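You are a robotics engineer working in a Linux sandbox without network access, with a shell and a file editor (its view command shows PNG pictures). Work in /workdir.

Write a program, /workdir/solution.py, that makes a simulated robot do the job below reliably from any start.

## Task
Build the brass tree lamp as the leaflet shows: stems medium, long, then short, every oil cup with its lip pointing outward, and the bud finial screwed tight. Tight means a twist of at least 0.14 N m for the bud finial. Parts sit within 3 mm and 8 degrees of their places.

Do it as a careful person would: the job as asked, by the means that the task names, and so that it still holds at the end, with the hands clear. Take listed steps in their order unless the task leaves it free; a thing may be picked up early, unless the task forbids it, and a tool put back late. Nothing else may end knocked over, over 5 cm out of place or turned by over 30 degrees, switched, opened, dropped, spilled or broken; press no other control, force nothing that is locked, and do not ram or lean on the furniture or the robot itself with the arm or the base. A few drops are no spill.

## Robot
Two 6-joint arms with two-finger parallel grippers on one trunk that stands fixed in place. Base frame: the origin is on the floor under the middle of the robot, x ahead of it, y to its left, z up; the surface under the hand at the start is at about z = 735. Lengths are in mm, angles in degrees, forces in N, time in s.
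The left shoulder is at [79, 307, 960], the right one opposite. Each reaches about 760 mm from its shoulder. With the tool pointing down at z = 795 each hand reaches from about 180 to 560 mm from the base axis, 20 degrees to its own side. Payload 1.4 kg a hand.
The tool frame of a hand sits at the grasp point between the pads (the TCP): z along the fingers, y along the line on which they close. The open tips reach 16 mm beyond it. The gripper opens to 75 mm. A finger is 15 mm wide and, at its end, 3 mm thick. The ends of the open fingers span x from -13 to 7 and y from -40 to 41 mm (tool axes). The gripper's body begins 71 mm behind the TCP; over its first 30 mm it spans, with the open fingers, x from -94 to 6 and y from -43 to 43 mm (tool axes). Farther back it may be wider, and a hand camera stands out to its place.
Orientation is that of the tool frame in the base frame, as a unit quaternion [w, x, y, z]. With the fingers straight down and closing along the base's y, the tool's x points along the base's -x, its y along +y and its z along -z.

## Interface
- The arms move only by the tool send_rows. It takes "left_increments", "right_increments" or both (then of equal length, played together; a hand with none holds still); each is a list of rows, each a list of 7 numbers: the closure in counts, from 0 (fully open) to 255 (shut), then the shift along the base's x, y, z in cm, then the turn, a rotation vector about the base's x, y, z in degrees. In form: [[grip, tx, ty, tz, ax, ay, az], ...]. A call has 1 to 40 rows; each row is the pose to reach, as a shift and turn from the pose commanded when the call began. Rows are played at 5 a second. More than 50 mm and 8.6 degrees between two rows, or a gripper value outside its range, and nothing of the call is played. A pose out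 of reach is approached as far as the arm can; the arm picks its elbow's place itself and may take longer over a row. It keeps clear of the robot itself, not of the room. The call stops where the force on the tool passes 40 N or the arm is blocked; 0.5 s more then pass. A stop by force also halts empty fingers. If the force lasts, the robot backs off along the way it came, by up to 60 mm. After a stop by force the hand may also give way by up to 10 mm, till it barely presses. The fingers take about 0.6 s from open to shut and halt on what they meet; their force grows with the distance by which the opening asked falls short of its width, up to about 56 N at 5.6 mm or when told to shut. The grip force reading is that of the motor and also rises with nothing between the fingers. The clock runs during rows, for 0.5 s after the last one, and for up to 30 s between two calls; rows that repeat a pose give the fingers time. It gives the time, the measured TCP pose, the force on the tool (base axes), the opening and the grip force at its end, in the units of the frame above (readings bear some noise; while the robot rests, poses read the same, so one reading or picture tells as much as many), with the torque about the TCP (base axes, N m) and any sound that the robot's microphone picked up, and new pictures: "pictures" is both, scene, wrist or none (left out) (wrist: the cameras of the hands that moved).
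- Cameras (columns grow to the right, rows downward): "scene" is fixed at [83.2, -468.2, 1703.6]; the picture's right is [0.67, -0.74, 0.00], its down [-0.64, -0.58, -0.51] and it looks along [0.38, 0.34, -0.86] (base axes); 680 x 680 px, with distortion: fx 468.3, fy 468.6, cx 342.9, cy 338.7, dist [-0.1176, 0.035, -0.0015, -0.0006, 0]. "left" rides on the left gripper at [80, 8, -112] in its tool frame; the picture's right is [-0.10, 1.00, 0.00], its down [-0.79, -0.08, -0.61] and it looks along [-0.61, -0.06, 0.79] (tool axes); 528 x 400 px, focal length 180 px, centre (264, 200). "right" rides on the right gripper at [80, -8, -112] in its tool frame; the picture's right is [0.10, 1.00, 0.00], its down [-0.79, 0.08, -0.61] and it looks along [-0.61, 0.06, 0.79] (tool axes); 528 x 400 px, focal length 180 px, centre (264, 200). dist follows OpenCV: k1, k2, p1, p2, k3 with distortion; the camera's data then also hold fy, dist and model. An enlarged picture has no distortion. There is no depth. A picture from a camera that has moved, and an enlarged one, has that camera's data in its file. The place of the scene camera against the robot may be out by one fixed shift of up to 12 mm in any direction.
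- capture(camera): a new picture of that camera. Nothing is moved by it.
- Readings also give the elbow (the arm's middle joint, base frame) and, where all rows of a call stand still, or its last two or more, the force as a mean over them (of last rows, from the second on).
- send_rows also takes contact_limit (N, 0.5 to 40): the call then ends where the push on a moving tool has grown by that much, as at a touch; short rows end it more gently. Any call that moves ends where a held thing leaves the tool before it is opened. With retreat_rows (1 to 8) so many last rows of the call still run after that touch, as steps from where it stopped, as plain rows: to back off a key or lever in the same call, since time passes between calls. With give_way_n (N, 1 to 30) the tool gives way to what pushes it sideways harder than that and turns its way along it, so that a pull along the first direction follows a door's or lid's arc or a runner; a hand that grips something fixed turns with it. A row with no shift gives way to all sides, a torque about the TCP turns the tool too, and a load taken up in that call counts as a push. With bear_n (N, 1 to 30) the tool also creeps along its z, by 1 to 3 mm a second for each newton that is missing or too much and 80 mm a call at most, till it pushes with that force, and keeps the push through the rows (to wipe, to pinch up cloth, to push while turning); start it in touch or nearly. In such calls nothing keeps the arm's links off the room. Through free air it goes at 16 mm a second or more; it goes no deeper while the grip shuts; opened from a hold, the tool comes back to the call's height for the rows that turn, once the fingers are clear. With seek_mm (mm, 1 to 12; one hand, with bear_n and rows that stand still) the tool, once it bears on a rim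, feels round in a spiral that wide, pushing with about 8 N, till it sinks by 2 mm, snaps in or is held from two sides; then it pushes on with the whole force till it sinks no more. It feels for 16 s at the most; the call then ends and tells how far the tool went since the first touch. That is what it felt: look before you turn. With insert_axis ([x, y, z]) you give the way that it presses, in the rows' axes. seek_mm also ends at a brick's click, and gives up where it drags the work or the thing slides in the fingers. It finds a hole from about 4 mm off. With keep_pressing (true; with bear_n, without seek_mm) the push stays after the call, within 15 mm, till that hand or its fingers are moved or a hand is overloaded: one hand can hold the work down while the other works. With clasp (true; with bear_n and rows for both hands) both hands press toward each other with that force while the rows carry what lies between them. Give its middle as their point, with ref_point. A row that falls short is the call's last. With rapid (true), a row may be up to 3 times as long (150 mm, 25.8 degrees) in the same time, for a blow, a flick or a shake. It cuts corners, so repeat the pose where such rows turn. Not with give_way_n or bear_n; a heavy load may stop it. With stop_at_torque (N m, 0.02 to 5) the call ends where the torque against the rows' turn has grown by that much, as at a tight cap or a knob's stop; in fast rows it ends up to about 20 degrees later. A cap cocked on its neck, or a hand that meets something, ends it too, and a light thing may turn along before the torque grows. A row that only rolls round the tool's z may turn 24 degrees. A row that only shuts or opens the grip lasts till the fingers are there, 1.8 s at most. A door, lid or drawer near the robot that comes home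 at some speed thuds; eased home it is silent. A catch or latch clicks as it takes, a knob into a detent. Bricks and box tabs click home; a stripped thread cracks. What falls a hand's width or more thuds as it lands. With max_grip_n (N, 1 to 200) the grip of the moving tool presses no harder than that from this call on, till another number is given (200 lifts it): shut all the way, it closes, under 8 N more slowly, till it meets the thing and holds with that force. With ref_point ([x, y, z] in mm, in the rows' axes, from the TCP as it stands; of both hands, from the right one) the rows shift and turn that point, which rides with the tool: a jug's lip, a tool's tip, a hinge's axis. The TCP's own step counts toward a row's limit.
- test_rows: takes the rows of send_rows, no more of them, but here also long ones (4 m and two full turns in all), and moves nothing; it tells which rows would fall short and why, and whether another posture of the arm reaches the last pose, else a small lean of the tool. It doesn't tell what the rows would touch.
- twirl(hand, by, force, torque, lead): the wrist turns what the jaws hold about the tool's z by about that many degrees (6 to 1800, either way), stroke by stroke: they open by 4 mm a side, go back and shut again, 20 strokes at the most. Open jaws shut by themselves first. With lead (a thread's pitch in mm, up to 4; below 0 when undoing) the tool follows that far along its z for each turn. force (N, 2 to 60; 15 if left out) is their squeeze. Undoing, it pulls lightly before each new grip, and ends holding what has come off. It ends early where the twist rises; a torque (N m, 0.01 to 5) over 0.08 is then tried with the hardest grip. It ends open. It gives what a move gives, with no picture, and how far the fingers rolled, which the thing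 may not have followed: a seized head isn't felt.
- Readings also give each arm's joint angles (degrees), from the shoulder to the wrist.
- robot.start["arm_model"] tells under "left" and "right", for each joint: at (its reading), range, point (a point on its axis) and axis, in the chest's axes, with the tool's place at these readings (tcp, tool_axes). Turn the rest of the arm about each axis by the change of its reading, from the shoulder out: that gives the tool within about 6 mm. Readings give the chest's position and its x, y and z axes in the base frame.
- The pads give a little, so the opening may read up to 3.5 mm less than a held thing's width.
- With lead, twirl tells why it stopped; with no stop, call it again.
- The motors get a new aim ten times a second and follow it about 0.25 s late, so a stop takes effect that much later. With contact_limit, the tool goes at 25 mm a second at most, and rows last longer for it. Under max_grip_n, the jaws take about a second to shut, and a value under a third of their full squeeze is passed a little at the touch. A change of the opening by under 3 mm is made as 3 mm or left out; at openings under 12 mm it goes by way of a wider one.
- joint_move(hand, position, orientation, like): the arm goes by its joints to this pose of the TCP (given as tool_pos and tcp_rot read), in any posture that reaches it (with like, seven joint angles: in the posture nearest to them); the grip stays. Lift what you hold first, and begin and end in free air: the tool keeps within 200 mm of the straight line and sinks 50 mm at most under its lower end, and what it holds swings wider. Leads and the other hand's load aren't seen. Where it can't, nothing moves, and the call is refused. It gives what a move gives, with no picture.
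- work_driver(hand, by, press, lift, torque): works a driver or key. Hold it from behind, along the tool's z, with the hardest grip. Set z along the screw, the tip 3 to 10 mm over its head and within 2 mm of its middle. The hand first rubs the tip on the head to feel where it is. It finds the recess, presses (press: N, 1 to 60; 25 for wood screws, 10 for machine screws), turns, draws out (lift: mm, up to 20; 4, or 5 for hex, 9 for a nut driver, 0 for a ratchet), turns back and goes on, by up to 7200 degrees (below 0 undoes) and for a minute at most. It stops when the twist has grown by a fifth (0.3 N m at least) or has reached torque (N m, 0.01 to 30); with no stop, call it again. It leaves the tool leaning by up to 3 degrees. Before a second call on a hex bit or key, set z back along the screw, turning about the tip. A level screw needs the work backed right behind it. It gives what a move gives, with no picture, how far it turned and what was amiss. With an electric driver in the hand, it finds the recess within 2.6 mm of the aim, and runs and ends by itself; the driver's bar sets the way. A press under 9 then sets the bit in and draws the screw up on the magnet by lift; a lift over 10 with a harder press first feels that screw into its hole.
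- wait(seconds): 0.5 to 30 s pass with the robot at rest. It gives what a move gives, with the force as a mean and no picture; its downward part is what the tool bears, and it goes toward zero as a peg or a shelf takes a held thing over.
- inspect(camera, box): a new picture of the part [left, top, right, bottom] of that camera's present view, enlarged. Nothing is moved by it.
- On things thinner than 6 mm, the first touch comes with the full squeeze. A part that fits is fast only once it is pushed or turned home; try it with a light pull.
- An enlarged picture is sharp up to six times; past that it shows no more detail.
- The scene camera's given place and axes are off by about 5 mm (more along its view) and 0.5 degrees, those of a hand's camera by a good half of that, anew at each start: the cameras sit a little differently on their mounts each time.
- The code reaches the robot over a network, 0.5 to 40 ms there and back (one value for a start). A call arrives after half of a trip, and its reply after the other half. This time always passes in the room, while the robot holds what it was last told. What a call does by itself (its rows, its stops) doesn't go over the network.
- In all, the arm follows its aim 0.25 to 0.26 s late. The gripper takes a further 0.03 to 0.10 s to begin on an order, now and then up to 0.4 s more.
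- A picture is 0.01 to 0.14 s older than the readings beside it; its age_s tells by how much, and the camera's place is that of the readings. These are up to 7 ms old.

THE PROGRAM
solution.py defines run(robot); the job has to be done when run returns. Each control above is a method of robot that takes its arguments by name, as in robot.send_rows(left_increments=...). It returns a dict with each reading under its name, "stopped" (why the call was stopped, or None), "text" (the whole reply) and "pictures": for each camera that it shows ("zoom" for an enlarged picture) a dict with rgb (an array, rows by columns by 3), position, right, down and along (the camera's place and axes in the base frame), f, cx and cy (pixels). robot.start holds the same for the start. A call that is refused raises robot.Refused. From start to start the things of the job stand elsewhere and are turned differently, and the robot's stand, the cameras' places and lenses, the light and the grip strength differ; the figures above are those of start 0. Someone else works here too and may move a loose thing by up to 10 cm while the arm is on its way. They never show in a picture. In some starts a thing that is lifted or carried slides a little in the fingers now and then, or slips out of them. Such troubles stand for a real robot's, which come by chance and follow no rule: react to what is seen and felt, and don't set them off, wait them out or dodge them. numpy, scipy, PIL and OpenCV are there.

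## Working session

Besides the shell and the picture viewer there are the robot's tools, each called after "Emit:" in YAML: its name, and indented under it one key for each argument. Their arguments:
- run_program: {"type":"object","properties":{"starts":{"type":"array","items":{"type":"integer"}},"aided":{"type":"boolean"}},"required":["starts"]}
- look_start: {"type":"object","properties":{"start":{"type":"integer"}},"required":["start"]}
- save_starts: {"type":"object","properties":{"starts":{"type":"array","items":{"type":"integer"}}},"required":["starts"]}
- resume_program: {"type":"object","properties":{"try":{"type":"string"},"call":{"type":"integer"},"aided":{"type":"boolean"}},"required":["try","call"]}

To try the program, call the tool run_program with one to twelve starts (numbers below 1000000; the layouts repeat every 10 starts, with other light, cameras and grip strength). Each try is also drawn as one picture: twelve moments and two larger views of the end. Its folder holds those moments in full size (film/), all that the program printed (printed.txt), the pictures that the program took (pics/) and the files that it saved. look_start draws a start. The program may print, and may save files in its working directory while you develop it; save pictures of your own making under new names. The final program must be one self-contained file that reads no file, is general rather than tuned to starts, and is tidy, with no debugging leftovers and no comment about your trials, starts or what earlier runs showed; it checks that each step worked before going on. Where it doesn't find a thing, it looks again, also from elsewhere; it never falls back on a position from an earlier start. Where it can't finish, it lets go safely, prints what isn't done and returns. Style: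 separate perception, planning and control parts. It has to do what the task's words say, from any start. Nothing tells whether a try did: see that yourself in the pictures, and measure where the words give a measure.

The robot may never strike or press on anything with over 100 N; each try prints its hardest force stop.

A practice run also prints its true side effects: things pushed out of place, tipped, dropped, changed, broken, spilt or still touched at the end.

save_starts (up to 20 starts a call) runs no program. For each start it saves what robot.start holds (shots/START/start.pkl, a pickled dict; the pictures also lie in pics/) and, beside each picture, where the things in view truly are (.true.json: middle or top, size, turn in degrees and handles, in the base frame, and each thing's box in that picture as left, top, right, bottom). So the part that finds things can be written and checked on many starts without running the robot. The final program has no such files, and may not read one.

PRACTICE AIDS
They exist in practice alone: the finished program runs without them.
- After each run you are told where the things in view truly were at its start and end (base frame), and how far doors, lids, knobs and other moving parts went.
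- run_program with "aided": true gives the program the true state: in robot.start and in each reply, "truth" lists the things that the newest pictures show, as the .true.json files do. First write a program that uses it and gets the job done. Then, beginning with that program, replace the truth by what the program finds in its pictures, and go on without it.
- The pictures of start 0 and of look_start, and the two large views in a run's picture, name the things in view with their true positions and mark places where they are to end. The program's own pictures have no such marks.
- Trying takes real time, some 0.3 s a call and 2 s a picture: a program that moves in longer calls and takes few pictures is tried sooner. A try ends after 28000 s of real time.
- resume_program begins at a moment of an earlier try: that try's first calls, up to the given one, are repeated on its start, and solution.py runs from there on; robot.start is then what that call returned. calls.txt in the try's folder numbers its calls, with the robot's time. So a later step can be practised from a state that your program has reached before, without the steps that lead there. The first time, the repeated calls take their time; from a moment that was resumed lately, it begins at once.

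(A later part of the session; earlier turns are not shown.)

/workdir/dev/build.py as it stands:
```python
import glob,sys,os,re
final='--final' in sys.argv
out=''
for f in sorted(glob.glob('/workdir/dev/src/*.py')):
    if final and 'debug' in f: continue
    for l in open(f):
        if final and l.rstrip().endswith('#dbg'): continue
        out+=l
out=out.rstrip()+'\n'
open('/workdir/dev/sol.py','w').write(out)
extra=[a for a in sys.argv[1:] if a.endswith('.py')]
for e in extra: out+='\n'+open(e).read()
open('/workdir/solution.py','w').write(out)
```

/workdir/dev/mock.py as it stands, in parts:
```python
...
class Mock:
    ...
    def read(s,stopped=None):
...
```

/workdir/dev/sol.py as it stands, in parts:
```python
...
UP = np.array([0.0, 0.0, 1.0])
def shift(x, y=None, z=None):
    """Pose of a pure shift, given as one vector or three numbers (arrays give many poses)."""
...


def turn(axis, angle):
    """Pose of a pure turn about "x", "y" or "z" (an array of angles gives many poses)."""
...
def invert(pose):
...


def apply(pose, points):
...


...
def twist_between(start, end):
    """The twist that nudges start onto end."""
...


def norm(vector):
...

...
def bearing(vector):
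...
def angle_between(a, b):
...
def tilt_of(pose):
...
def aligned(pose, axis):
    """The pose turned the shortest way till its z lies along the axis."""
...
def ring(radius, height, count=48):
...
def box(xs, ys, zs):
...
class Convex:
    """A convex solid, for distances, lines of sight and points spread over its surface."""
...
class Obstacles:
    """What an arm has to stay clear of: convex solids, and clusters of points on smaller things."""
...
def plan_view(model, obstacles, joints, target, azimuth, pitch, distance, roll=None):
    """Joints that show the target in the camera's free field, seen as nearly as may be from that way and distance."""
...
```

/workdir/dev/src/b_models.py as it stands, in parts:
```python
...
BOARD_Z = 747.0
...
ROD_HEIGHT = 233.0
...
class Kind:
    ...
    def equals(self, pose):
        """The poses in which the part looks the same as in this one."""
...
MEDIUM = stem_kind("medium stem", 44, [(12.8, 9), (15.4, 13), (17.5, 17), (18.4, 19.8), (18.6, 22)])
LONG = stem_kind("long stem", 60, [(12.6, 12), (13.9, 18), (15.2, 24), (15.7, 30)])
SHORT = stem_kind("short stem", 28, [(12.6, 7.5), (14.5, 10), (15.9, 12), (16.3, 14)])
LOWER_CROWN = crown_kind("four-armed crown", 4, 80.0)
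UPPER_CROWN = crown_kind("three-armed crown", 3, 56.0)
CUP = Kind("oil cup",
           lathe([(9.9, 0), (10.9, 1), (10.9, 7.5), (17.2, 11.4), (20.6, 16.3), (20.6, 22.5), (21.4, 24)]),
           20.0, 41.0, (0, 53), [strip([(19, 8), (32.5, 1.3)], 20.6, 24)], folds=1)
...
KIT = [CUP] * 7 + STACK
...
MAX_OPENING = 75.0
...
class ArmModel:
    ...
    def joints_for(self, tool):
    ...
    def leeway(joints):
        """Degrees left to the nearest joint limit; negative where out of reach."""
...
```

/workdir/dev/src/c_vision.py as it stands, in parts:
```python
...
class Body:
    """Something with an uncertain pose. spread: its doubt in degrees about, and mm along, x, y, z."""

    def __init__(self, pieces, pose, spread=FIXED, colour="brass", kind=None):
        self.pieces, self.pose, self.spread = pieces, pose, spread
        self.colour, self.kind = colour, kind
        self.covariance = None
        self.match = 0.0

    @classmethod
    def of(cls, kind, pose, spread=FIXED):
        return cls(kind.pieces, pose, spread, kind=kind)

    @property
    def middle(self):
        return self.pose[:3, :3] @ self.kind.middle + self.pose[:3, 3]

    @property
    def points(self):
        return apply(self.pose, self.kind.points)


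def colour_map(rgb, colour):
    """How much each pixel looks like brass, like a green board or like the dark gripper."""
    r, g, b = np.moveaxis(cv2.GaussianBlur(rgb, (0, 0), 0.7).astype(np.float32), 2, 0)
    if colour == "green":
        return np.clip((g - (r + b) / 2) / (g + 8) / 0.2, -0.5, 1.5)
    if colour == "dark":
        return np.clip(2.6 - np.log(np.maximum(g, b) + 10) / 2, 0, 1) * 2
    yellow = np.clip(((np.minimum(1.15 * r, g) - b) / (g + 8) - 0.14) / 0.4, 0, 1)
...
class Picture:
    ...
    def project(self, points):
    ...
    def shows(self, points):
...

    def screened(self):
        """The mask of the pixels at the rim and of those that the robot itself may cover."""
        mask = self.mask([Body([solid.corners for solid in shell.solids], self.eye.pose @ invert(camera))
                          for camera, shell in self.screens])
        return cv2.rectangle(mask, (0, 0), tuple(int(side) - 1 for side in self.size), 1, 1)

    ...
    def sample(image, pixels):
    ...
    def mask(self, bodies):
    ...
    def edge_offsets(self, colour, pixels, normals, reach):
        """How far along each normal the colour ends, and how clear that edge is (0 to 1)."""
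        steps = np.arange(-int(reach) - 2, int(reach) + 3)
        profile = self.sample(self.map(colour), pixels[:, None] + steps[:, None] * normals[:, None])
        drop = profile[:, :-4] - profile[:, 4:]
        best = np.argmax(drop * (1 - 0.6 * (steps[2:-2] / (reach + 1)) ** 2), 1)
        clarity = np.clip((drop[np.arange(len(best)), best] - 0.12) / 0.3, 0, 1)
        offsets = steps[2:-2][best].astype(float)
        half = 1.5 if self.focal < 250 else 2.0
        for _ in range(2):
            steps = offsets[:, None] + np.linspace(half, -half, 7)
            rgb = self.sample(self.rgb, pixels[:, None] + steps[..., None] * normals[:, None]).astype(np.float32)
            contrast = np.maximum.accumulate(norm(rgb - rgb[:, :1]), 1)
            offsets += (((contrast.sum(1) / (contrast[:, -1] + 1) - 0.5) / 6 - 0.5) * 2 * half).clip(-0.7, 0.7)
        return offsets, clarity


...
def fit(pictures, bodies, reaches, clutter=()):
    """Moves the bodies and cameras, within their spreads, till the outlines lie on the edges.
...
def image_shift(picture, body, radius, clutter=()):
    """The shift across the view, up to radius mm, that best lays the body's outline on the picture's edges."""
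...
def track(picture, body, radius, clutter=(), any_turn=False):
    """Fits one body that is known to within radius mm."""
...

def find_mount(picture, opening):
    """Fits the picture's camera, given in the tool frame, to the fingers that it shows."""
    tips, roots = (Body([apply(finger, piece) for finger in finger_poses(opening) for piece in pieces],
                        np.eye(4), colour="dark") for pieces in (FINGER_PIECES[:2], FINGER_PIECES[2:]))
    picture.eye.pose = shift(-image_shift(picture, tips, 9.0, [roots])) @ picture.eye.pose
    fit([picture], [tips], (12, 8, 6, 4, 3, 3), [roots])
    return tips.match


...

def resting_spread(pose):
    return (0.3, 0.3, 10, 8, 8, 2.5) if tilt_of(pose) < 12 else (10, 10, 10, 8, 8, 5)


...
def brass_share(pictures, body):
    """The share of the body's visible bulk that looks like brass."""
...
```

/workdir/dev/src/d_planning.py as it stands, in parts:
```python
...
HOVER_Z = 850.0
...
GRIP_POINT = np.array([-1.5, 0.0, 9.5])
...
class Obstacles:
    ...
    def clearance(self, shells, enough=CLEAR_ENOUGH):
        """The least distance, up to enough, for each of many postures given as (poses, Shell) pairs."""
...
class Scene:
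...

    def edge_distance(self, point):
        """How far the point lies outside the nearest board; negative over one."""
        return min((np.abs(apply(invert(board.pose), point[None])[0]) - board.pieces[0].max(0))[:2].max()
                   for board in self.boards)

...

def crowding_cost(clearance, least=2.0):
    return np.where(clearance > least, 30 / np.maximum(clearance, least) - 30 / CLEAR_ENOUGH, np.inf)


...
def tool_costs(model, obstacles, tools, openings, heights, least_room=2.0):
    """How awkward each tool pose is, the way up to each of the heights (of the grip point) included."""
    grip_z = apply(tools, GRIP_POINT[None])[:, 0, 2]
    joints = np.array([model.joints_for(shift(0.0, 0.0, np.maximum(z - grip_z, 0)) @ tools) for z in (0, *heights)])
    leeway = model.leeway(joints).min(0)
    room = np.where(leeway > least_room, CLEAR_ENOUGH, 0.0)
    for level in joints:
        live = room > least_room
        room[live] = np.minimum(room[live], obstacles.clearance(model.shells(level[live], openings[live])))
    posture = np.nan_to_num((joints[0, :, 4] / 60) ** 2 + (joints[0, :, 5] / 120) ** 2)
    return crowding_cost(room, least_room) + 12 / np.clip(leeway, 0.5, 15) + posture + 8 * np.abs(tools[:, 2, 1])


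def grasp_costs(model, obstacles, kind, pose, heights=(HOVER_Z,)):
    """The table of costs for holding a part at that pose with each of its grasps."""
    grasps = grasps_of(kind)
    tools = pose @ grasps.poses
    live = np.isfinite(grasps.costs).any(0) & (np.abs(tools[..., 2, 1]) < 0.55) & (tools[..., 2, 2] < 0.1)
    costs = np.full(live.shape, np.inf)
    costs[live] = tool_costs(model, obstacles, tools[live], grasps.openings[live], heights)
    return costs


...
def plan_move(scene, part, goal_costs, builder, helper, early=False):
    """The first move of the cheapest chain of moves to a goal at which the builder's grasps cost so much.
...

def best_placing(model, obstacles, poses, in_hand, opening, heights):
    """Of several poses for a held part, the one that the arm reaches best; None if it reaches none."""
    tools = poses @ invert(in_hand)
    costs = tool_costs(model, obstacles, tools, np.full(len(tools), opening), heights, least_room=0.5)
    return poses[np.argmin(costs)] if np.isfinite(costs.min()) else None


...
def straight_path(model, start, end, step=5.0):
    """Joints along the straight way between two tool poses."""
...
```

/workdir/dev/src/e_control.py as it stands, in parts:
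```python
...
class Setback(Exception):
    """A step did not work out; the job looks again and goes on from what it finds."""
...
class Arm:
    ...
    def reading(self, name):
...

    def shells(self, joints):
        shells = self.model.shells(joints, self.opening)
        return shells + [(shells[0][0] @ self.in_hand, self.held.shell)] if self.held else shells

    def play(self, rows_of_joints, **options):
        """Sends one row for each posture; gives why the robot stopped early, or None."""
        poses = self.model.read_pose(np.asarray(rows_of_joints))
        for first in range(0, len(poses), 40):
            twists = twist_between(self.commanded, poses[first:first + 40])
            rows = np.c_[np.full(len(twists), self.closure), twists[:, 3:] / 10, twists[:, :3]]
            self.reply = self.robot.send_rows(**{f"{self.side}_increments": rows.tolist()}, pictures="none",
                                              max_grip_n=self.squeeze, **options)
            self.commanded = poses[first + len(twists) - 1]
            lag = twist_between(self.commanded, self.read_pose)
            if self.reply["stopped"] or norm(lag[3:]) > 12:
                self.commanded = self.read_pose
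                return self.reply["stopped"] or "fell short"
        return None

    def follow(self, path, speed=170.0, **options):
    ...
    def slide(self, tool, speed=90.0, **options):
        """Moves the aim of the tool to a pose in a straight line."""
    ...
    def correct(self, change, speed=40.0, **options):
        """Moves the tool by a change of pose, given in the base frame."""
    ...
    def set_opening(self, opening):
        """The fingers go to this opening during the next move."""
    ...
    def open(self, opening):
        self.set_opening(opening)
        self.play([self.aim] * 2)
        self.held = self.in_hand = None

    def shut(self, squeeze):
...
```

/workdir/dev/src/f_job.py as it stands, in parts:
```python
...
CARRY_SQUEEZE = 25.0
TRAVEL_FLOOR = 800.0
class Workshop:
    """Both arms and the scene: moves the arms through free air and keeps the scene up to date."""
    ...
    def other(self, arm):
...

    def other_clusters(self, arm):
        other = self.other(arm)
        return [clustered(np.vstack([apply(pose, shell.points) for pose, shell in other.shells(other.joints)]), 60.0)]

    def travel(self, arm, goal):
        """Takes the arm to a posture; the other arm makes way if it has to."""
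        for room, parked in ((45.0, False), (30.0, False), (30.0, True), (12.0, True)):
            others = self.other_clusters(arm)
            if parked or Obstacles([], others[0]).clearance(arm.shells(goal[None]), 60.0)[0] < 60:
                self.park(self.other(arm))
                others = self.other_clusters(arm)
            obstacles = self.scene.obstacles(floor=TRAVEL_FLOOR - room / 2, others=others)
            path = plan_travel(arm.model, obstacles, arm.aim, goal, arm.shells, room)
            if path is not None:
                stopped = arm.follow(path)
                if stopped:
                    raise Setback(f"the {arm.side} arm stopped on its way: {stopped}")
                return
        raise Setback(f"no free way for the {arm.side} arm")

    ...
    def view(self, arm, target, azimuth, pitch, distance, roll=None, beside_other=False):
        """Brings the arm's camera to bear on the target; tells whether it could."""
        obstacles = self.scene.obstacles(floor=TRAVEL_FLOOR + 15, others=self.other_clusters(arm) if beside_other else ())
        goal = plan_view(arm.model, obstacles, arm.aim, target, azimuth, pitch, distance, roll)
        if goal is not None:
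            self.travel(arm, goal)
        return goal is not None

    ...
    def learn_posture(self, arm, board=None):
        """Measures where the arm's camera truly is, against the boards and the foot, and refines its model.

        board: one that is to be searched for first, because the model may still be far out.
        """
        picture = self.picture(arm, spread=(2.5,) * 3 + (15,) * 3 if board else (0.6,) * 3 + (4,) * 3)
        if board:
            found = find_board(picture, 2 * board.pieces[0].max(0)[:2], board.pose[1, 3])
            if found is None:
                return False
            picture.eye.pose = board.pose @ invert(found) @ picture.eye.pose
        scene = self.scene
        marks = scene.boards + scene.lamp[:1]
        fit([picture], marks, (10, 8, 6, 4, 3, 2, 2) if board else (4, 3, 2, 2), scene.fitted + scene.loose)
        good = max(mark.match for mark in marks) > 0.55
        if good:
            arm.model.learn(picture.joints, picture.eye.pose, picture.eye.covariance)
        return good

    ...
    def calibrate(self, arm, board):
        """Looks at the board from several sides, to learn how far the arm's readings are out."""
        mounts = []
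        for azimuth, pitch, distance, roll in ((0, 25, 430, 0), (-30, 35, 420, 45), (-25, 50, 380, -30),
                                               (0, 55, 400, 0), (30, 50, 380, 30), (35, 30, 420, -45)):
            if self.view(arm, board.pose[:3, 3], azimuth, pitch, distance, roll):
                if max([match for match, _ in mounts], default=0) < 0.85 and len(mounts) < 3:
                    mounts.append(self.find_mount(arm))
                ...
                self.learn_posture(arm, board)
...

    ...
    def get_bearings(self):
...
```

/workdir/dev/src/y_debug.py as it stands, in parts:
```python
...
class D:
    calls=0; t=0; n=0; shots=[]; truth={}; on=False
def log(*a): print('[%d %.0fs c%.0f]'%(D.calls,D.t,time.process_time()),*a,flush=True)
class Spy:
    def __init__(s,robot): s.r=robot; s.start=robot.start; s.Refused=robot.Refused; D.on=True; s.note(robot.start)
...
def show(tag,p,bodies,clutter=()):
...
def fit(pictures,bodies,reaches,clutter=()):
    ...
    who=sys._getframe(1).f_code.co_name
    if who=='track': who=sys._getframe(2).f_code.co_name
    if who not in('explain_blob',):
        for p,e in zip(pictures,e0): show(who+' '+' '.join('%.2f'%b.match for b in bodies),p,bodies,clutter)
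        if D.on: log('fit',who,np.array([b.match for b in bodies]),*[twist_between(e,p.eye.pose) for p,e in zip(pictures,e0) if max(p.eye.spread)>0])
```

```bash
cd /workdir; python3 - <<'E'
f='dev/src/c_vision.py'; s=open(f).read()
s=s.replace('''            rgb = self.sample(self.rgb, pixels[:, None] + steps[..., None] * normals[:, None]).astype(np.float32)
            contrast = np.maximum.accumulate(norm(rgb - rgb[:, :1]), 1)
''','''            light = (self.sample(self.rgb, pixels[:, None] + steps[..., None] * normals[:, None]) / 16.0) ** 2
            contrast = np.maximum.accumulate(norm(light - light[:, :1]), 1)
''')
s=s.replace('''def resting_spread(pose):
    return (0.3, 0.3, 10, 8, 8, 2.5) if tilt_of(pose) < 12 else (10, 10, 10, 8, 8, 5)''','''def resting_spread(pose):
    return (0.3, 0.3, 10, 8, 8, 0.8) if tilt_of(pose) < 5 else (10, 10, 10, 8, 8, 1.5)''')
s=s.replace('''def find_mount(picture''','''def measured(picture, body, radius, spread, clutter=(), any_turn=False):
    """A copy of the part, fitted to the picture; it may lie up to radius mm from where it is thought to be."""
    copied = Body.of(body.kind, body.pose, spread)
    track(picture, copied, radius, clutter, any_turn)
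    copied.match *= min(1.0, brass_share([picture], copied) / 0.7)
    return copied


def find_mount(picture''')
open(f,'w').write(s)
f='dev/src/b_models.py'; s=open(f).read()
s=s.replace("(17.2, 11.4), (20.6, 16.3), (20.6, 22.5), (21.4, 24)]),","(17.8, 11.4), (21.2, 16.3), (21.2, 22.5), (21.8, 24)]),")
open(f,'w').write(s)

f='dev/src/d_planning.py'; s=open(f).read()
s=s.replace('''    def edge_distance(self, point):''','''    @property
    def zone(self):
        """Where loose parts can be."""
        return Convex(apply(self.work_board.pose, box((-260, 235), (-380, 765), (-60, 100))))

    @property
    def leaflet(self):
        return Body([box([122], (-230, 230), (-12, 60))], self.parts_board.pose)

    def edge_distance(self, point):''')
s=s.replace('''def crowding_cost(''','''def hover_height(pose):
    """The height at which the hand waits over a part at this pose."""
    return max(HOVER_Z, pose[2, 3] + 65)


def grip_z(tools):
    return apply(tools, GRIP_POINT[None])[..., 0, 2]


def raised(tools, height):
    """The tool poses lifted till their grip points are at that height at least."""
    return shift(0.0, 0.0, np.maximum(height - grip_z(tools), 0)) @ tools


def crowding_cost(''')
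s=s.replace('''    grip_z = apply(tools, GRIP_POINT[None])[:, 0, 2]
    joints = np.array([model.joints_for(shift(0.0, 0.0, np.maximum(z - grip_z, 0)) @ tools) for z in (0, *heights)])
''','''    joints = np.array([model.joints_for(raised(tools, height)) for height in (0, *heights)])
''')
s=s.replace('''def grasp_costs(model, obstacles, kind, pose, heights=(HOVER_Z,)):''','''def grasp_costs(model, obstacles, kind, pose, heights=None):''')
s=s.replace('''grasps.openings[live], heights)''','''grasps.openings[live], heights or [hover_height(pose)])''')
s=s.replace('''def best_placing(model, obstacles, poses, in_hand, opening, heights):''','''def best_placing(model, obstacles, poses, in_hand, opening, heights=(HOVER_Z,)):''')
open(f,'w').write(s)

f='dev/src/e_control.py'; s=open(f).read()
s=s.replace('''            if self.reply["stopped"] or norm(lag[3:]) > 12:
                self.commanded = self.read_pose
                return self.reply["stopped"] or "fell short"
        return None
''','''            stopped = self.reply["stopped"] or ("fell short" if norm(lag[3:]) > 12 else None)
            if stopped:
                self.commanded = self.read_pose
            if self.held and self.opening < 10:
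                kind, self.held = self.held, None
                raise Setback(f"the {kind.name} slipped out of the fingers")
            if stopped:
                return stopped
        return None
''')
s=s.replace('''        self.set_opening(opening)
        self.play([self.aim] * 2)
        self.held = self.in_hand = None
''','''        self.set_opening(opening)
        self.held = None
        self.play([self.aim] * 2)
''')
s=s.replace('''    def shells(self, joints):''','''    @property
    def load(self):
        """The held part, where it is thought to be."""
        return Body.of(self.held, self.tool @ self.in_hand)

    def shells(self, joints):''')
open(f,'w').write(s)

f='dev/src/f_job.py'; s=open(f).read()
s=s.replace('''        fit([picture], marks, (10, 8, 6, 4, 3, 2, 2) if board else (4, 3, 2, 2), scene.fitted + scene.loose)''','''        fit([picture], marks, (10, 8, 6, 4, 3, 2, 2) if board else (4, 3, 2, 2), scene.fitted + scene.loose + self.loads)''')
s=s.replace('''    def other_clusters(self, arm):''','''    @property
    def loads(self):
        return [arm.load for arm in (self.builder, self.helper) if arm.held]

    def brass(self, *but):
        """All the brass that is known, but for these bodies."""
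        return [body for body in self.scene.lamp + self.scene.loose if body not in but]

    def missing(self):
        """The kinds of the parts whose places are not known."""
        kinds = list(KIT)
        for body in self.scene.fitted + self.scene.loose + self.loads:
            kinds.remove(body.kind)
        return kinds

    def other_clusters(self, arm):''')
s=s.replace('''        mounts = []
        for azimuth, pitch, distance, roll in ((0, 25, 430, 0), (-30, 35, 420, 45), (-25, 50, 380, -30),
                                               (0, 55, 400, 0), (30, 50, 380, 30), (35, 30, 420, -45)):''','''        mounts = []
        for azimuth, pitch, distance, roll in ((0, 10, 380, 0), (-30, 35, 420, 45), (-25, 50, 380, -30),
                                               (0, 55, 400, 0), (30, 50, 380, 30), (35, 30, 420, -45)):''')
s=s.rstrip()+'''

    def identify(self, pictures):
        """Looks in the pictures for the parts that are missing."""
        scene = self.scene
        scene.loose += find_parts(pictures, self.missing(), self.brass() + self.loads, [scene.leaflet],
                                  scene.support, scene.zone)

    def arm_for(self, point):
        return self.helper if point[1] > self.scene.parts_board.pose[1, 3] - 230 else self.builder

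    def glance(self, point, azimuth, pitch, distance, radius):
        """A picture, if one can be had, of what lies within the radius round a point."""
        arm = self.arm_for(point)
        if not self.view(arm, point, bearing(point - arm.model.shoulder[:3, 3]) + azimuth, pitch, distance):
            return []
        self.learn_posture(arm)
        return [self.picture(arm, ring(radius, 0, 12) + point)]

    def survey(self):
        """Looks over both boards and round them."""
        scene = self.scene
        for board, looks in ((scene.parts_board, [(-30, -90, -15), (-30, 70, 20), (-120, 0, 0)]),
                             (scene.work_board, [(-70, 60, -10), (-50, -130, 20), (70, -150, -15), (100, -20, -25), (90, 110, 20)])):
            self.identify([picture for x, y, azimuth in looks
                           for picture in self.glance((board.pose @ shift(x, y, 0))[:3, 3], azimuth, 22, 340, 150)])

    def examine(self, point, radius):
        """Looks afresh, from two sides, at what lies round a point."""
        pictures = [picture for azimuth in (-35, 35) for picture in self.glance(point, azimuth, 28, 190 + radius, radius)]
        self.forget_absent(pictures)
        self.identify(pictures)

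    def forget_absent(self, pictures):
        """Drops the loose parts that the pictures show not to be in their places."""
        for part in list(self.scene.loose):
            others = self.brass(part) + self.loads
            views = [picture for picture in pictures if picture.clear_view(part, others) > 0.7]
            if views and max(measured(view, part, 8, resting_spread(part.pose), others).match for view in views) < 0.45:
                self.scene.loose.remove(part)

    def search(self, near):
        """Looks round a point, then farther and farther off, till no part is missing."""
        spots = apply(self.scene.work_board.pose, box((-110, 90), np.arange(-200, 700, 170), [0]))
        for spot in [np.r_[near[:2], BOARD_Z]] + sorted(spots, key=lambda spot: norm(spot - near)):
            if self.missing():
                self.examine(spot, 150)


'''
open(f,'w').write(s)
f='dev/src/c_vision.py'; s=open(f).read()
s=s.replace('''    def screened(self):''','''    def clear_view(self, body, clutter):
        """The share of the part that is in view and apart from the clutter."""
        points = body.points[::4]
        return np.mean(self.shows(points) & (self.sample(self.mask(clutter), self.project(points)[0])[:, 0] == 0))

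    def screened(self):''')
open(f,'w').write(s)
E
cat > dev/src/g_build.py <<'E'
class Assembly:
    """Takes the parts one by one and fits them."""

    def __init__(self, robot):
        self.shop = Workshop(robot)
        self.scene, self.builder, self.helper = self.shop.scene, self.shop.builder, self.shop.helper
        self.last_seen = np.zeros(3)

    # ---------------------------------------------------------------- taking and setting down

    def look_at(self, arm, part, radius):
        """Measures a loose part from where the arm is."""
        picture = self.shop.picture(arm, np.vstack([part.points + way for way in ring(radius, 0, 4)]))
        seen = measured(picture, part, radius, resting_spread(part.pose), self.shop.brass(part), any_turn=radius > 8)
        log('look', part.kind.name, '%.2f' % seen.match, twist_between(part.pose, seen.pose))  #dbg
        if seen.match < 0.55:
            self.scene.loose.remove(part)
            raise Setback(f"the {part.kind.name} is not where it was")
        part.pose = seen.pose

    def look_in_hand(self, arm):
        """Measures how the held part sits in the fingers."""
        load = arm.load
        picture = self.shop.picture(arm, load.points)
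        load.pose = picture.eye.pose @ invert(arm.model.mount) @ arm.in_hand
        seen = measured(picture, load, 5, (3, 3, 3, 1.5, 1.5, 1.5), [self.scene.foot])
        in_hand = arm.model.mount @ invert(picture.eye.pose) @ seen.pose
        log('in hand', load.kind.name, '%.2f' % seen.match, twist_between(arm.in_hand, in_hand), 'width %.1f' % arm.opening)  #dbg
        if seen.match > 0.45:
            arm.in_hand = in_hand

    def take(self, part, move):
        """Takes a loose part and lifts it."""
        arm, kind, height = move.arm, part.kind, hover_height(part.pose)
        self.last_seen = part.middle
        arm.set_opening(move.opening)
        self.shop.travel(arm, arm.model.joints_for(raised(part.pose @ move.grasp, height)))
        self.shop.learn_posture(arm)
        self.look_at(arm, part, 15)
        if best_placing(arm.model, self.scene.obstacles(part), part.pose[None], invert(move.grasp), move.opening, [height]) is None:
            raise Setback(f"the {kind.name} needs another grasp")
        arm.slide(shift(0, 0, kind.radius + 8) @ part.pose @ move.grasp)
        self.look_at(arm, part, 5)
        tool = part.pose @ move.grasp
        arm.slide(shift(0, 0, kind.radius + 8) @ tool)
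        if arm.slide(tool, speed=40, contact_limit=14):
            arm.slide(raised(arm.tool, height))
            raise Setback(f"the fingers met something on the way to the {kind.name}")
        in_hand = invert(arm.tool) @ part.pose
        arm.shut(CARRY_SQUEEZE)
        log('gripped', kind.name, 'width %.1f of %.1f' % (arm.opening, move.width), twist_between(tool, arm.tool))  #dbg
        self.scene.loose.remove(part)
        if abs(arm.opening - move.width) > 5:
            arm.open(move.opening)
            arm.slide(raised(arm.tool, height))
            raise Setback(f"the fingers did not close on the {kind.name}")
        arm.held, arm.in_hand = kind, shift(0, -apply(in_hand, invert(move.grasp)[None, :3, 3] * 0 + apply(move.grasp, GRIP_POINT[None]))[0, 1], 0) @ in_hand
        arm.slide(raised(arm.tool, height))
        self.look_in_hand(arm)

    def set_down(self, arm, stop):
        """Stands or lays the held part at the stop."""
        kind, opening = arm.held, min(arm.opening + 16, MAX_OPENING)
        pose = best_placing(arm.model, self.scene.obstacles(), kind.equals(stop), arm.in_hand, opening)
        if pose is None:
            raise Setback(f"no way to set the {kind.name} down")
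        self.shop.travel(arm, arm.model.joints_for(raised(pose @ invert(arm.in_hand), HOVER_Z)))
        self.shop.learn_posture(arm)
        arm.slide(shift(0, 0, 15) @ pose @ invert(arm.in_hand))
        self.look_in_hand(arm)
        self.last_seen = pose[:3, 3]
        pose = min(kind.equals(pose), key=lambda equal: norm(twist_between(arm.load.pose, equal)))
        arm.slide(shift(0, 0, 10) @ pose @ invert(arm.in_hand), speed=40)
        arm.slide(shift(0, 0, -1) @ pose @ invert(arm.in_hand), speed=25, contact_limit=10)
        part = Body.of(kind, pose)
        arm.open(opening)
        self.scene.loose.append(part)
        arm.slide(raised(arm.tool, HOVER_Z))
        self.look_at(arm, part, 12)
        return part

    def fetch(self, part, goal_costs, early=False):
        """Brings the part, by way of stops if need be, into the builder's hand; if early, only to its first stop."""
        for _ in range(4):
            move = plan_move(self.scene, part, goal_costs, self.builder, self.helper, early)
            if move is None:
                raise Setback(f"no way to take the {part.kind.name}")
            log('MOVE', describe(move, part))  #dbg
            self.take(part, move)
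            if move.stop is None:
                return
            part = self.set_down(move.arm, move.stop)
            if early:
                return
        raise Setback(f"the {part.kind.name} does not come to stand")

    # ---------------------------------------------------------------- fitting

    def side_view(self, target):
        """Brings the helper's camera to look across the builder's line of sight."""
        shop = self.shop
        return shop.view(self.helper, target, -90, 50, 260, beside_other=True)

    def sight(self, base, points, side_view):
        """Measures the held part against the base that it is to go on; gives both as the builder's camera sees them."""
        builder, shop = self.builder, self.shop
        pictures = [shop.picture(builder, points)]
        load = Body.of(builder.held, pictures[0].eye.pose @ invert(builder.model.mount) @ builder.in_hand, (3, 3, 3, 1.5, 1.5, 1.5))
        base = Body.of(base.kind, base.pose, (0.4, 0.4, 3, 3, 3, 2))
        clutter = [body for body in self.scene.fitted if body.kind is not base.kind]
        base.pose = shift(image_shift(pictures[0], base, 8, clutter + [load])) @ base.pose
        fit(pictures, [load, base], (12, 8, 5), clutter)
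        if side_view:
            pictures.append(shop.picture(self.helper, points, (0.3, 0.3, 0.3, 5, 5, 5)))
            both = Body([apply(body.pose, piece) for body in (load, base) for piece in body.pieces], np.eye(4))
            pictures[1].eye.pose = shift(-image_shift(pictures[1], both, 14, clutter)) @ pictures[1].eye.pose
        fit(pictures, [load, base], (8, 6, 4, 3, 3), clutter)
        in_hand = builder.model.mount @ invert(pictures[0].eye.pose) @ load.pose
        log('sight %.2f %.2f' % (load.match, base.match), twist_between(builder.in_hand, in_hand))  #dbg
        builder.in_hand = in_hand
        return load, base

    def line_up(self, base, place):
        """Brings the held part to a place, which is given in the frame of the base; gives the base as it was seen."""
        builder = self.builder
        kind, target = builder.held, (base.pose @ place)[:3, 3]
        side_view = self.side_view(target)
        for _ in range(5):
            points = np.vstack([builder.load.points, ring(20, -45, 8) + target])
            load, seen = self.sight(base, points, side_view)
            if min(load.match, seen.match) < 0.35:
                raise Setback(f"the {kind.name} and its place are not to be seen")
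            goal = seen.pose @ place
            if not kind.folds:
                goal = shift(goal[:3, 3] - load.pose[:3, 3]) @ aligned(load.pose, goal[:3, 2])
            error = twist_between(load.pose, goal)
            log('line up', error, 'base', twist_between(base.pose, seen.pose))  #dbg
            builder.correct(goal @ invert(load.pose))
            if norm(error[3:5]) < 0.8 and norm(error[:2]) < 1.5:
                return seen
        raise Setback(f"the {kind.name} does not line up")

    def upright_in_hand(self):
        """Of a reversible part, calls that end the top which is to go up."""
        builder = self.builder
        if builder.held.reversible and builder.in_hand[0, 2] + builder.in_hand[2, 2] > 0:
            builder.in_hand = builder.in_hand @ shift(builder.held.middle) @ turn("y", 180.0) @ shift(-builder.held.middle)

    def over_rod(self, kind):
        """The heights through which the hand lowers a part down the rod."""
        top = self.scene.foot.pose[2, 3] + ROD_HEIGHT + kind.grip_height
        return [top + 25, top - 20, top - 70]

    def bring_over_rod(self):
        """Lines the held part up a little above the rod's end; gives the foot as it was seen."""
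        builder, scene = self.builder, self.scene
        kind, opening = builder.held, builder.opening + 16
        seat = best_placing(builder.model, scene.obstacles(), kind.equals(scene.seat(kind)), builder.in_hand, opening, self.over_rod(kind))
        if seat is None:
            raise Setback(f"the {kind.name} does not sit well in the fingers")
        if seat[2, 2] < 0:
            flip = shift(kind.middle) @ turn("y", 180.0) @ shift(-kind.middle)
            seat, builder.in_hand = seat @ flip, builder.in_hand @ flip
        place = invert(scene.foot.pose) @ seat
        place[2, 3] = ROD_HEIGHT + 12
        self.shop.travel(builder, builder.model.joints_for(scene.foot.pose @ shift(0, 0, 10) @ place @ invert(builder.in_hand)))
        return self.line_up(scene.foot, place)

    def withdraw(self, arm):
        """Backs the open hand off what it has let go."""
        obstacles = self.scene.obstacles()
        ways = [-60 * arm.tool[:3, 2], 60 * UP - 30 * arm.tool[:3, 2], 60 * UP]
        paths = [straight_path(arm.model, arm.tool, shift(way) @ arm.tool) for way in ways]
        rooms = [obstacles.clearance(arm.shells(path)).clip(0, 6).mean() if arm.model.leeway(path).min() > 0 else -1 for path in paths]
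        arm.slide(shift(ways[np.argmax(rooms)]) @ arm.tool)

    def thread(self):
        """Slides the held stem or crown down the rod."""
        builder, scene = self.builder, self.scene
        kind = builder.held
        foot = self.bring_over_rod()
        depth = ROD_HEIGHT + 12 - (invert(scene.foot.pose) @ scene.seat(kind))[2, 3]
        start = builder.model.tool(builder.aim)
        if builder.slide(shift(-foot.pose[:3, 2] * 27) @ start, speed=20, contact_limit=9):
            builder.slide(start)
            raise Setback(f"the {kind.name} does not go on the rod")
        show_now(self.shop, builder, 'entered')  #dbg
        builder.slide(shift(-foot.pose[:3, 2] * (depth - 8)) @ start, speed=50)
        builder.slide(shift(-foot.pose[:3, 2] * depth) @ start, speed=20, contact_limit=9)
        show_now(self.shop, builder, 'seated')  #dbg
        part = Body.of(kind, min(kind.equals(scene.seat(kind)), key=lambda pose: norm(twist_between(builder.load.pose, pose))))
        builder.open(builder.opening + 16)
        scene.fitted.append(part)
        self.withdraw(builder)
        show_now(self.shop, builder, 'left')  #dbg

    def stack(self, kind):
        part = next(part for part in self.scene.loose if part.kind is kind)
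        self.fetch(part, grasp_costs(self.builder.model, self.scene.obstacles(part), kind, self.scene.seat(kind), self.over_rod(kind)))
        self.thread()


E
cat >> dev/src/y_debug.py <<'E'
def describe(m,part):
    u=invert(m.grasp)[:3,2]; T=part.pose@m.grasp
    return '%s(%.0f,%.0f t%.0f) %s c%.0f a=%.0f%s wp=%.0f az=%.0f -> %s'%(part.kind.name,*part.middle[:2],tilt_of(part.pose),m.arm.side[0],m.cost,np.degrees(np.arctan2(-u[0],-u[2])),' END' if abs(u[1])>.9 else '',angle_between(T[:3,2],-UP),bearing(T[:3,1])-90,'goal' if m.stop is None else '(%.0f,%.0f t%.0f)'%(*m.stop[:2,3],tilt_of(m.stop)))
def show_now(shop,arm,tag):
    log(tag,'F',arm.reading('contact_force'),'M',arm.reading('moment'),'lag',twist_between(arm.commanded,arm.read_pose))
    show(tag,shop.picture(arm,ring(60,0,8)+arm.tool[:3,3]),shop.scene.lamp+shop.loads)
E
python3 - <<'E'
f='/workdir/dev/src/y_debug.py'; s=open(f).read()
s=s.replace("def log(*a): print('[%d %.0fs c%.0f]'%(D.calls,D.t,time.process_time()),*a,flush=True)","def log(*a):\n    if D.on: print('[%d %.0fs c%.0f]'%(D.calls,D.t,time.process_time()),*a,file=open('log.txt','a'),flush=True)")
s=s.replace("""    if who=='track': who=sys._getframe(2).f_code.co_name
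    if who not in('explain_blob',):
        for p,e in zip(pictures,e0): show(who+' '+' '.join('%.2f'%b.match for b in bodies),p,bodies,clutter)
        if D.on: log('fit',who,np.array([b.match for b in bodies]),*[twist_between(e,p.eye.pose) for p,e in zip(pictures,e0) if max(p.eye.spread)>0])""","""    if who=='track': who=sys._getframe(3).f_code.co_name
    if who not in('explain_blob','<genexpr>') and reaches[-1]<=3:
        for p,e in zip(pictures,e0): show(who+' '+' '.join('%.2f'%b.match for b in bodies),p,bodies,clutter)
        if who in('learn_posture','find_mount','find_foot','measure_board'): log('  fit',who,np.array([b.match for b in bodies]),*[twist_between(e,p.eye.pose) for p,e in zip(pictures,e0) if max(p.eye.spread)>0])
_find=find_parts
def find_parts(pictures,wanted,known,*a):
    F=_find(pictures,wanted,known,*a)
    for p in pictures: show('find',p,F,known)
    for b in F: log('  found',b.kind.name,b.middle,'tilt %.0f yaw %.0f match %.2f'%(tilt_of(b.pose),bearing(b.pose[:3,0]),b.match))
    return F""")
open(f,'w').write(s)
E
cat > dev/x2.py <<'E'
def run(robot):
    robot=Spy(robot); A=Assembly(robot); W=A.shop
    W.get_bearings(); W.survey(); log('missing',[k.name for k in W.missing()])
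    for k in (MEDIUM,LONG,UPPER_CROWN,SHORT):
        if k is LONG: A.stack(LOWER_CROWN)
        A.stack(k)
E
python3 dev/build.py dev/x2.py; timeout 500 python3 dev/mock.py 0 2>&1 | tail -30; grep -v "  fit" /tmp/mock0/log.txt | cut -c1-170 | tail -70
```

```text
   MOCK set down medium stem [345.98 -38.61 757.  ] fall -0.6
   MOCK grip medium stem [-0.35  0.09  1.33]
   MOCK on rod medium stem off [-1.08 -0.28 -0.71] tilt 0.1 yaw -166
   MOCK grip four-armed crown [-0.31  0.16  1.17]
   MOCK on rod four-armed crown off [-0.83 -0.53  0.35] tilt 0.1 yaw -135
   MOCK grip long stem [-0.47  0.1   1.37]
Traceback (most recent call last):
  File "/workdir/dev/mock.py", line 96, in <module>
    runpy.run_path('/workdir/solution.py')['run'](m); print('mock time',m.t,'cpu',time.process_time())
    ~~~~~~~~~~~~~~~~~~~~~~~~~~~~~~~~~~~~~~~~~~~~~^^^
  File "/workdir/solution.py", line 1757, in run
    A.stack(k)
    ~~~~~~~^^^
  File "/workdir/solution.py", line 1696, in stack
    self.thread()
    ~~~~~~~~~~~^^
  File "/workdir/solution.py", line 1677, in thread
    foot = self.bring_over_rod()
  File "/workdir/solution.py", line 1663, in bring_over_rod
    return self.line_up(scene.foot, place)
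           ~~~~~~~~~~~~^^^^^^^^^^^^^^^^^^^
  File "/workdir/solution.py", line 1634, in line_up
    builder.correct(goal @ invert(load.pose))
    ~~~~~~~~~~~~~~~^^^^^^^^^^^^^^^^^^^^^^^^^^
  File "/workdir/solution.py", line 1258, in correct
    return self.slide(change @ self.model.tool(self.aim), speed, **options)
           ~~~~~~~~~~^^^^^^^^^^^^^^^^^^^^^^^^^^^^^^^^^^^^^^^^^^^^^^^^^^^^^^
  File "/workdir/solution.py", line 1253, in slide
    raise Setback("a pose is out of reach")
<run_path>.Setback: a pose is out of reach
[44 51s c21]   found oil cup [366.17 353.03 759.51] tilt 0 yaw 4 match 0.86
[44 51s c21]   found oil cup [382.2  221.84 759.52] tilt 0 yaw 177 match 0.97
[44 51s c21]   found oil cup [471.64 293.83 759.04] tilt 0 yaw -108 match 0.96
[44 51s c21]   found oil cup [468.97 371.99 759.15] tilt 0 yaw 102 match 0.95
[44 51s c21]   found four-armed crown [508.17 154.09 758.39] tilt 0 yaw 2 match 0.98
[44 51s c21]   found oil cup [349.4  311.54 750.48] tilt 54 yaw 177 match 0.90
[44 51s c21]   found oil cup [540.26 289.94 759.21] tilt 0 yaw -28 match 0.96
[44 51s c21]   found oil cup [543.66 368.25 759.22] tilt 0 yaw 112 match 0.95
[59 65s c26]   found three-armed crown [ 432.7  -476.41  758.71] tilt 0 yaw 80 match 0.98
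[59 65s c26]   found medium stem [ 670.65 -355.13  757.73] tilt 0 yaw -0 match 0.97
[59 65s c26]   found long stem [ 642.89 -493.99  751.77] tilt 90 yaw 61 match 0.90
[59 65s c26]   found short stem [ 557.36 -455.44  760.94] tilt 0 yaw 1 match 0.96
[59 65s c26]   found bud finial [ 667.16 -274.67  757.58] tilt 93 yaw -102 match 0.91
[59 65s c26] missing []
[59 65s c26] MOVE medium stem(671,-355 t0) r c22 a=42 wp=42 az=-10 -> (340,-28 t0)
[62 71s c26] look medium stem 0.97 [-0.03 -0.14 -0.65  2.87 -0.48 -1.43]
[64 73s c26] look medium stem 0.98 [-0.02 -0.02 -0.37  0.81 -0.01 -0.58]
[67 77s c26] gripped medium stem width 36.7 of 37.2 [-0.02 -0.03 -0.05  0.12 -0.4   0.52]
[69 79s c26] in hand medium stem 0.97 [-0.12 -0.02 -0.13 -2.01 -0.   -0.19] width 36.7
[73 88s c27] in hand medium stem 0.83 [-0.1  -0.03 -0.05 -0.04  0.01  0.06] width 36.7
[78 93s c27] look medium stem 0.98 [ 0.1  -0.01 -0.53 -0.23 -0.5  -0.1 ]
[78 93s c27] MOVE medium stem(340,-29 t0) r c13 a=54 wp=54 az=44 -> goal
[81 94s c27] look medium stem 0.98 [ 0.06 -0.06 -0.32  0.1   0.24 -0.  ]
[83 96s c27] look medium stem 0.98 [ 0.03 -0.   -0.4   0.13  0.27 -0.24]
[86 99s c27] gripped medium stem width 36.6 of 37.2 [-0.08 -0.16  0.1   0.48  0.04  0.05]
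[88 101s c28] in hand medium stem 0.95 [-0.19  0.19 -0.31 -0.49 -0.06  0.28] width 36.6
[93 111s c28] sight 0.97 0.95 [-0.1  -0.01  0.    0.16  0.01 -0.23]
[93 111s c28] line up [-10.57 -23.62   0.01 168.11 167.88 -56.62] base [ 0.05  0.18 -0.16 -0.94 -0.31 -0.74]
[96 118s c28] sight 0.97 0.93 [-0.07  0.02 -0.14  0.04 -0.03 -0.07]
[96 118s c28] line up [ 0.2   0.1  -0.    1.27  1.25 -0.73] base [ 0.03  0.25  0.19 -0.18  0.14 -0.73]
[99 119s c29] sight 0.97 0.93 [-0.16  0.08 -0.1   0.01 -0.   -0.01]
[99 119s c29] line up [-0.06  0.05  0.   -0.39 -0.38 -0.68] base [ 0.01  0.26 -0.05 -0.21  0.11 -0.7 ]
[101 122s c29] entered F [-0.37 -1.35 -1.12] M [ 0.02  0.01 -0.03] lag [-0.12  0.15 -0.08  0.24 -0.68 -1.4 ]
[104 127s c29] seated F [ 1.23 -0.99 -0.13] M [-0.03  0.    0.  ] lag [-0.08  0.04  0.06 -0.22  0.52  0.13]
[107 130s c29] left F [1.16 1.29 0.34] M [-0.04 -0.   -0.01] lag [-0.05  0.18  0.12 -0.33 -0.1  -0.9 ]
[108 130s c29] MOVE four-armed crown(508,154 t0) r c12 a=54 wp=54 az=52 -> goal
[112 138s c30] look four-armed crown 0.99 [ 0.04 -0.08 -0.07  0.58  1.79  0.59]
[114 140s c30] look four-armed crown 0.99 [-0.    0.01  0.   -0.06 -0.14  0.07]
[117 145s c30] gripped four-armed crown width 28.7 of 27.0 [ 0.07 -0.05 -0.01  0.06  0.25  1.19]
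[119 147s c30] in hand four-armed crown 0.97 [-0.15 -0.08 -0.03 -0.39  0.05  0.1 ] width 28.7
[124 158s c31] sight 0.99 0.95 [-0.01 -0.01 -0.02  0.01 -0.01 -0.  ]
[124 158s c31] line up [ -3.4  -25.41  32.01 167.18 169.6  -59.68] base [-0.02  0.31  0.23 -0.3   0.03 -1.07]
[127 165s c31] sight 0.99 0.96 [-0.02  0.   -0.01 -0.01  0.02  0.01]
[127 165s c31] line up [ 0.09 -0.1  -0.58  0.47  0.04  0.33] base [-0.07  0.23 -0.31  0.4  -0.16 -0.9 ]
[129 168s c31] entered F [ 0.27 -0.79 -1.99] M [-0.05 -0.    0.01] lag [ 0.08 -0.06  0.08  0.41  0.43  0.47]
[132 173s c31] seated F [-1.16 -0.02  0.81] M [0.01 0.01 0.01] lag [-0.    0.09 -0.11 -0.12 -0.32 -0.47]
[135 175s c31] left F [ 0.39 -1.27 -0.66] M [-0.01 -0.02 -0.01] lag [-0.1  -0.08  0.1  -0.05  0.04  0.43]
[136 175s c31] MOVE long stem(643,-494 t90) r c9 a=126 wp=41 az=51 -> goal
[139 180s c32] look long stem 0.97 [-0.67  0.43 -0.35  1.54 -1.38 -1.04]
[141 182s c32] look long stem 0.98 [ 0.23 -0.18 -0.    0.24  0.22 -0.73]
[144 186s c32] gripped long stem width 30.9 of 31.4 [ 0.16  0.02 -0.07 -0.01 -0.46  0.26]
[146 188s c32] in hand long stem 0.91 [ 0.11 -0.06  0.02  0.94  0.03  0.54] width 30.9
[152 207s c33] sight 0.93 0.88 [-0.23 -0.01  0.2   0.12 -0.03 -0.21]
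[152 207s c33] line up [ 35.52  74.57   0.08 131.91 184.6  -73.11] base [ 0.11  0.09 -0.13 -1.03 -0.11 -0.59]
```

```bash
cd /workdir; python3 - <<'E'
f='dev/src/f_job.py'; s=open(f).read()
s=s.replace('''    def travel(self, arm, goal):
        """Takes the arm to a posture; the other arm makes way if it has to."""
        for room, parked in ((45.0, False), (30.0, False), (30.0, True), (12.0, True)):
            others = self.other_clusters(arm)
            if parked or Obstacles([], others[0]).clearance(arm.shells(goal[None]), 60.0)[0] < 60:''','''    def travel(self, arm, goal, beside_other=False):
        """Takes the arm to a posture; the other arm makes way if it has to, unless the arm is to work beside it."""
        for room, parked in ((45.0, False), (30.0, False), (30.0, True), (12.0, True)):
            others = self.other_clusters(arm)
            if not beside_other and (parked or Obstacles([], others[0]).clearance(arm.shells(goal[None]), 60.0)[0] < 60):''')
s=s.replace('''        obstacles = self.scene.obstacles(floor=TRAVEL_FLOOR + 15, others=self.other_clusters(arm) if beside_other else ())
        goal = plan_view(arm.model, obstacles, arm.aim, target, azimuth, pitch, distance, roll)
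        if goal is not None:
            self.travel(arm, goal)''','''        others = self.other_clusters(arm) if beside_other else []
        toward = (arm.model.shoulder - self.other(arm).model.shoulder)[:3, 3] / 20
        obstacles = self.scene.obstacles(floor=TRAVEL_FLOOR + 15, others=others + [other + toward for other in others])
        goal = plan_view(arm.model, obstacles, arm.aim, target, azimuth, pitch, distance, roll)
        if goal is not None:
            self.travel(arm, goal, beside_other)''')
open(f,'w').write(s)
f='dev/src/g_build.py'; s=open(f).read()
s=s.replace('''        arm.held, arm.in_hand = kind, shift(0, -apply(in_hand, invert(move.grasp)[None, :3, 3] * 0 + apply(move.grasp, GRIP_POINT[None]))[0, 1], 0) @ in_hand
''','''        off_centre = apply(in_hand @ move.grasp, GRIP_POINT[None])[0, 1]
        arm.held, arm.in_hand = kind, shift(0, -off_centre, 0) @ in_hand
''')
a=s.index("    def upright_in_hand"); b=s.index("    def over_rod"); s=s[:a]+s[b:]
s=s.replace("        return shop.view(self.helper, target, -90, 50, 260, beside_other=True)","        return shop.view(self.helper, target, -90, 50, 260, beside_other=True)")
open(f,'w').write(s)
E
python3 dev/build.py dev/x2.py; timeout 500 python3 dev/mock.py 0 2>&1 | tail -30; grep -v "  f" /tmp/mock0/log.txt | cut -c1-170 | grep "MOVE\|line up"
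```

```text
   MOCK grip medium stem [-0.36  0.05  1.31]
   MOCK set down medium stem [345.98 -38.61 757.  ] fall -0.6
   MOCK grip medium stem [-0.35  0.09  1.33]
   MOCK on rod medium stem off [-0.57  0.09  0.08] tilt 0.1 yaw -144
   MOCK grip four-armed crown [-0.31  0.13  1.13]
   MOCK on rod four-armed crown off [-0.77 -0.33  0.23] tilt 0.1 yaw -135
   MOCK grip long stem [-0.48  0.09  1.36]
   MOCK on rod long stem off [-0.3   0.92  2.4 ] tilt 0.3 yaw -85
   MOCK grip three-armed crown [-0.2   0.03  0.89]
   MOCK on rod three-armed crown off [-0.25 -0.1  -0.85] tilt 0.3 yaw 120
   MOCK grip short stem [-0.13 -0.    0.77]
   MOCK on rod short stem off [0.48 0.29 0.89] tilt 0.3 yaw -154
mock time 267.399999999995 cpu 39.68930665
[59 65s c27] MOVE medium stem(671,-355 t0) r c22 a=42 wp=42 az=-10 -> (340,-28 t0)
[78 93s c29] MOVE medium stem(340,-29 t0) r c13 a=54 wp=54 az=44 -> goal
[92 108s c30] line up [ -0.04  -0.1    0.     1.36  -0.38 -10.14] base [ 0.01  0.22 -0.1  -0.34 -0.01 -0.71]
[95 109s c30] line up [ 0.04  0.25 -0.   -0.79  0.51 -0.8 ] base [ 0.01  0.22 -0.05 -0.2   0.01 -0.79]
[98 110s c30] line up [-0.02 -0.05  0.    0.61  0.3  -0.05] base [ 0.01  0.21 -0.07 -0.18  0.03 -0.78]
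[107 121s c31] MOVE four-armed crown(508,154 t0) r c12 a=54 wp=54 az=52 -> goal
[122 147s c32] line up [  0.05   0.12  -0.27   1.47   0.43 -10.55] base [-0.03  0.21 -0.26  0.35 -0.06 -0.93]
[125 148s c33] line up [-0.13  0.12  0.4  -0.39 -0.35 -0.25] base [-0.01  0.2   0.1   0.42  0.01 -0.95]
[134 158s c33] MOVE long stem(643,-494 t90) r c9 a=126 wp=41 az=51 -> goal
[149 185s c34] line up [ -0.01   0.3   -0.     0.09   1.71 -10.07] base [-0.04  0.17  0.   -0.22  0.3   0.13]
[152 186s c35] line up [-1.05 -0.02  0.    0.25 -1.4  -0.16] base [-0.01  0.16 -0.03 -0.13  0.24  0.  ]
[155 187s c35] line up [ 0.81 -0.2  -0.   -0.68  0.88  0.41] base [-0.    0.09 -0.02 -0.76  0.35 -0.11]
[158 188s c35] line up [ 0.51 -0.05 -0.    0.74  0.11  0.88] base [-0.01  0.13  0.   -0.34  0.25  0.01]
[167 197s c35] MOVE three-armed crown(433,-476 t0) r c4 a=18 wp=18 az=-10 -> goal
[182 224s c37] line up [ -0.01   0.1    0.28   1.22   0.88 -10.74] base [-0.01  0.14  0.21  0.46  0.2  -0.61]
[185 225s c37] line up [ 0.06  0.25 -0.21 -0.29 -0.52 -0.97] base [-0.01  0.15  0.07  0.44  0.22 -0.56]
[194 234s c38] MOVE short stem(557,-455 t0) r c3 a=48 wp=48 az=-19 -> goal
[209 258s c39] line up [ -0.05   0.14   0.     0.11   0.82 -11.36] base [-0.02  0.13 -0.04 -0.4  -0.09 -0.46]
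[212 259s c39] line up [ 0.04 -0.08 -0.    0.36 -0.76  0.56] base [-0.04  0.13 -0.13 -0.21 -0.14 -0.61]
[215 260s c39] line up [ 0.01 -0.21  0.    0.66  0.33  0.84] base [-0.03  0.13 -0.04 -0.22 -0.12 -0.62]
```

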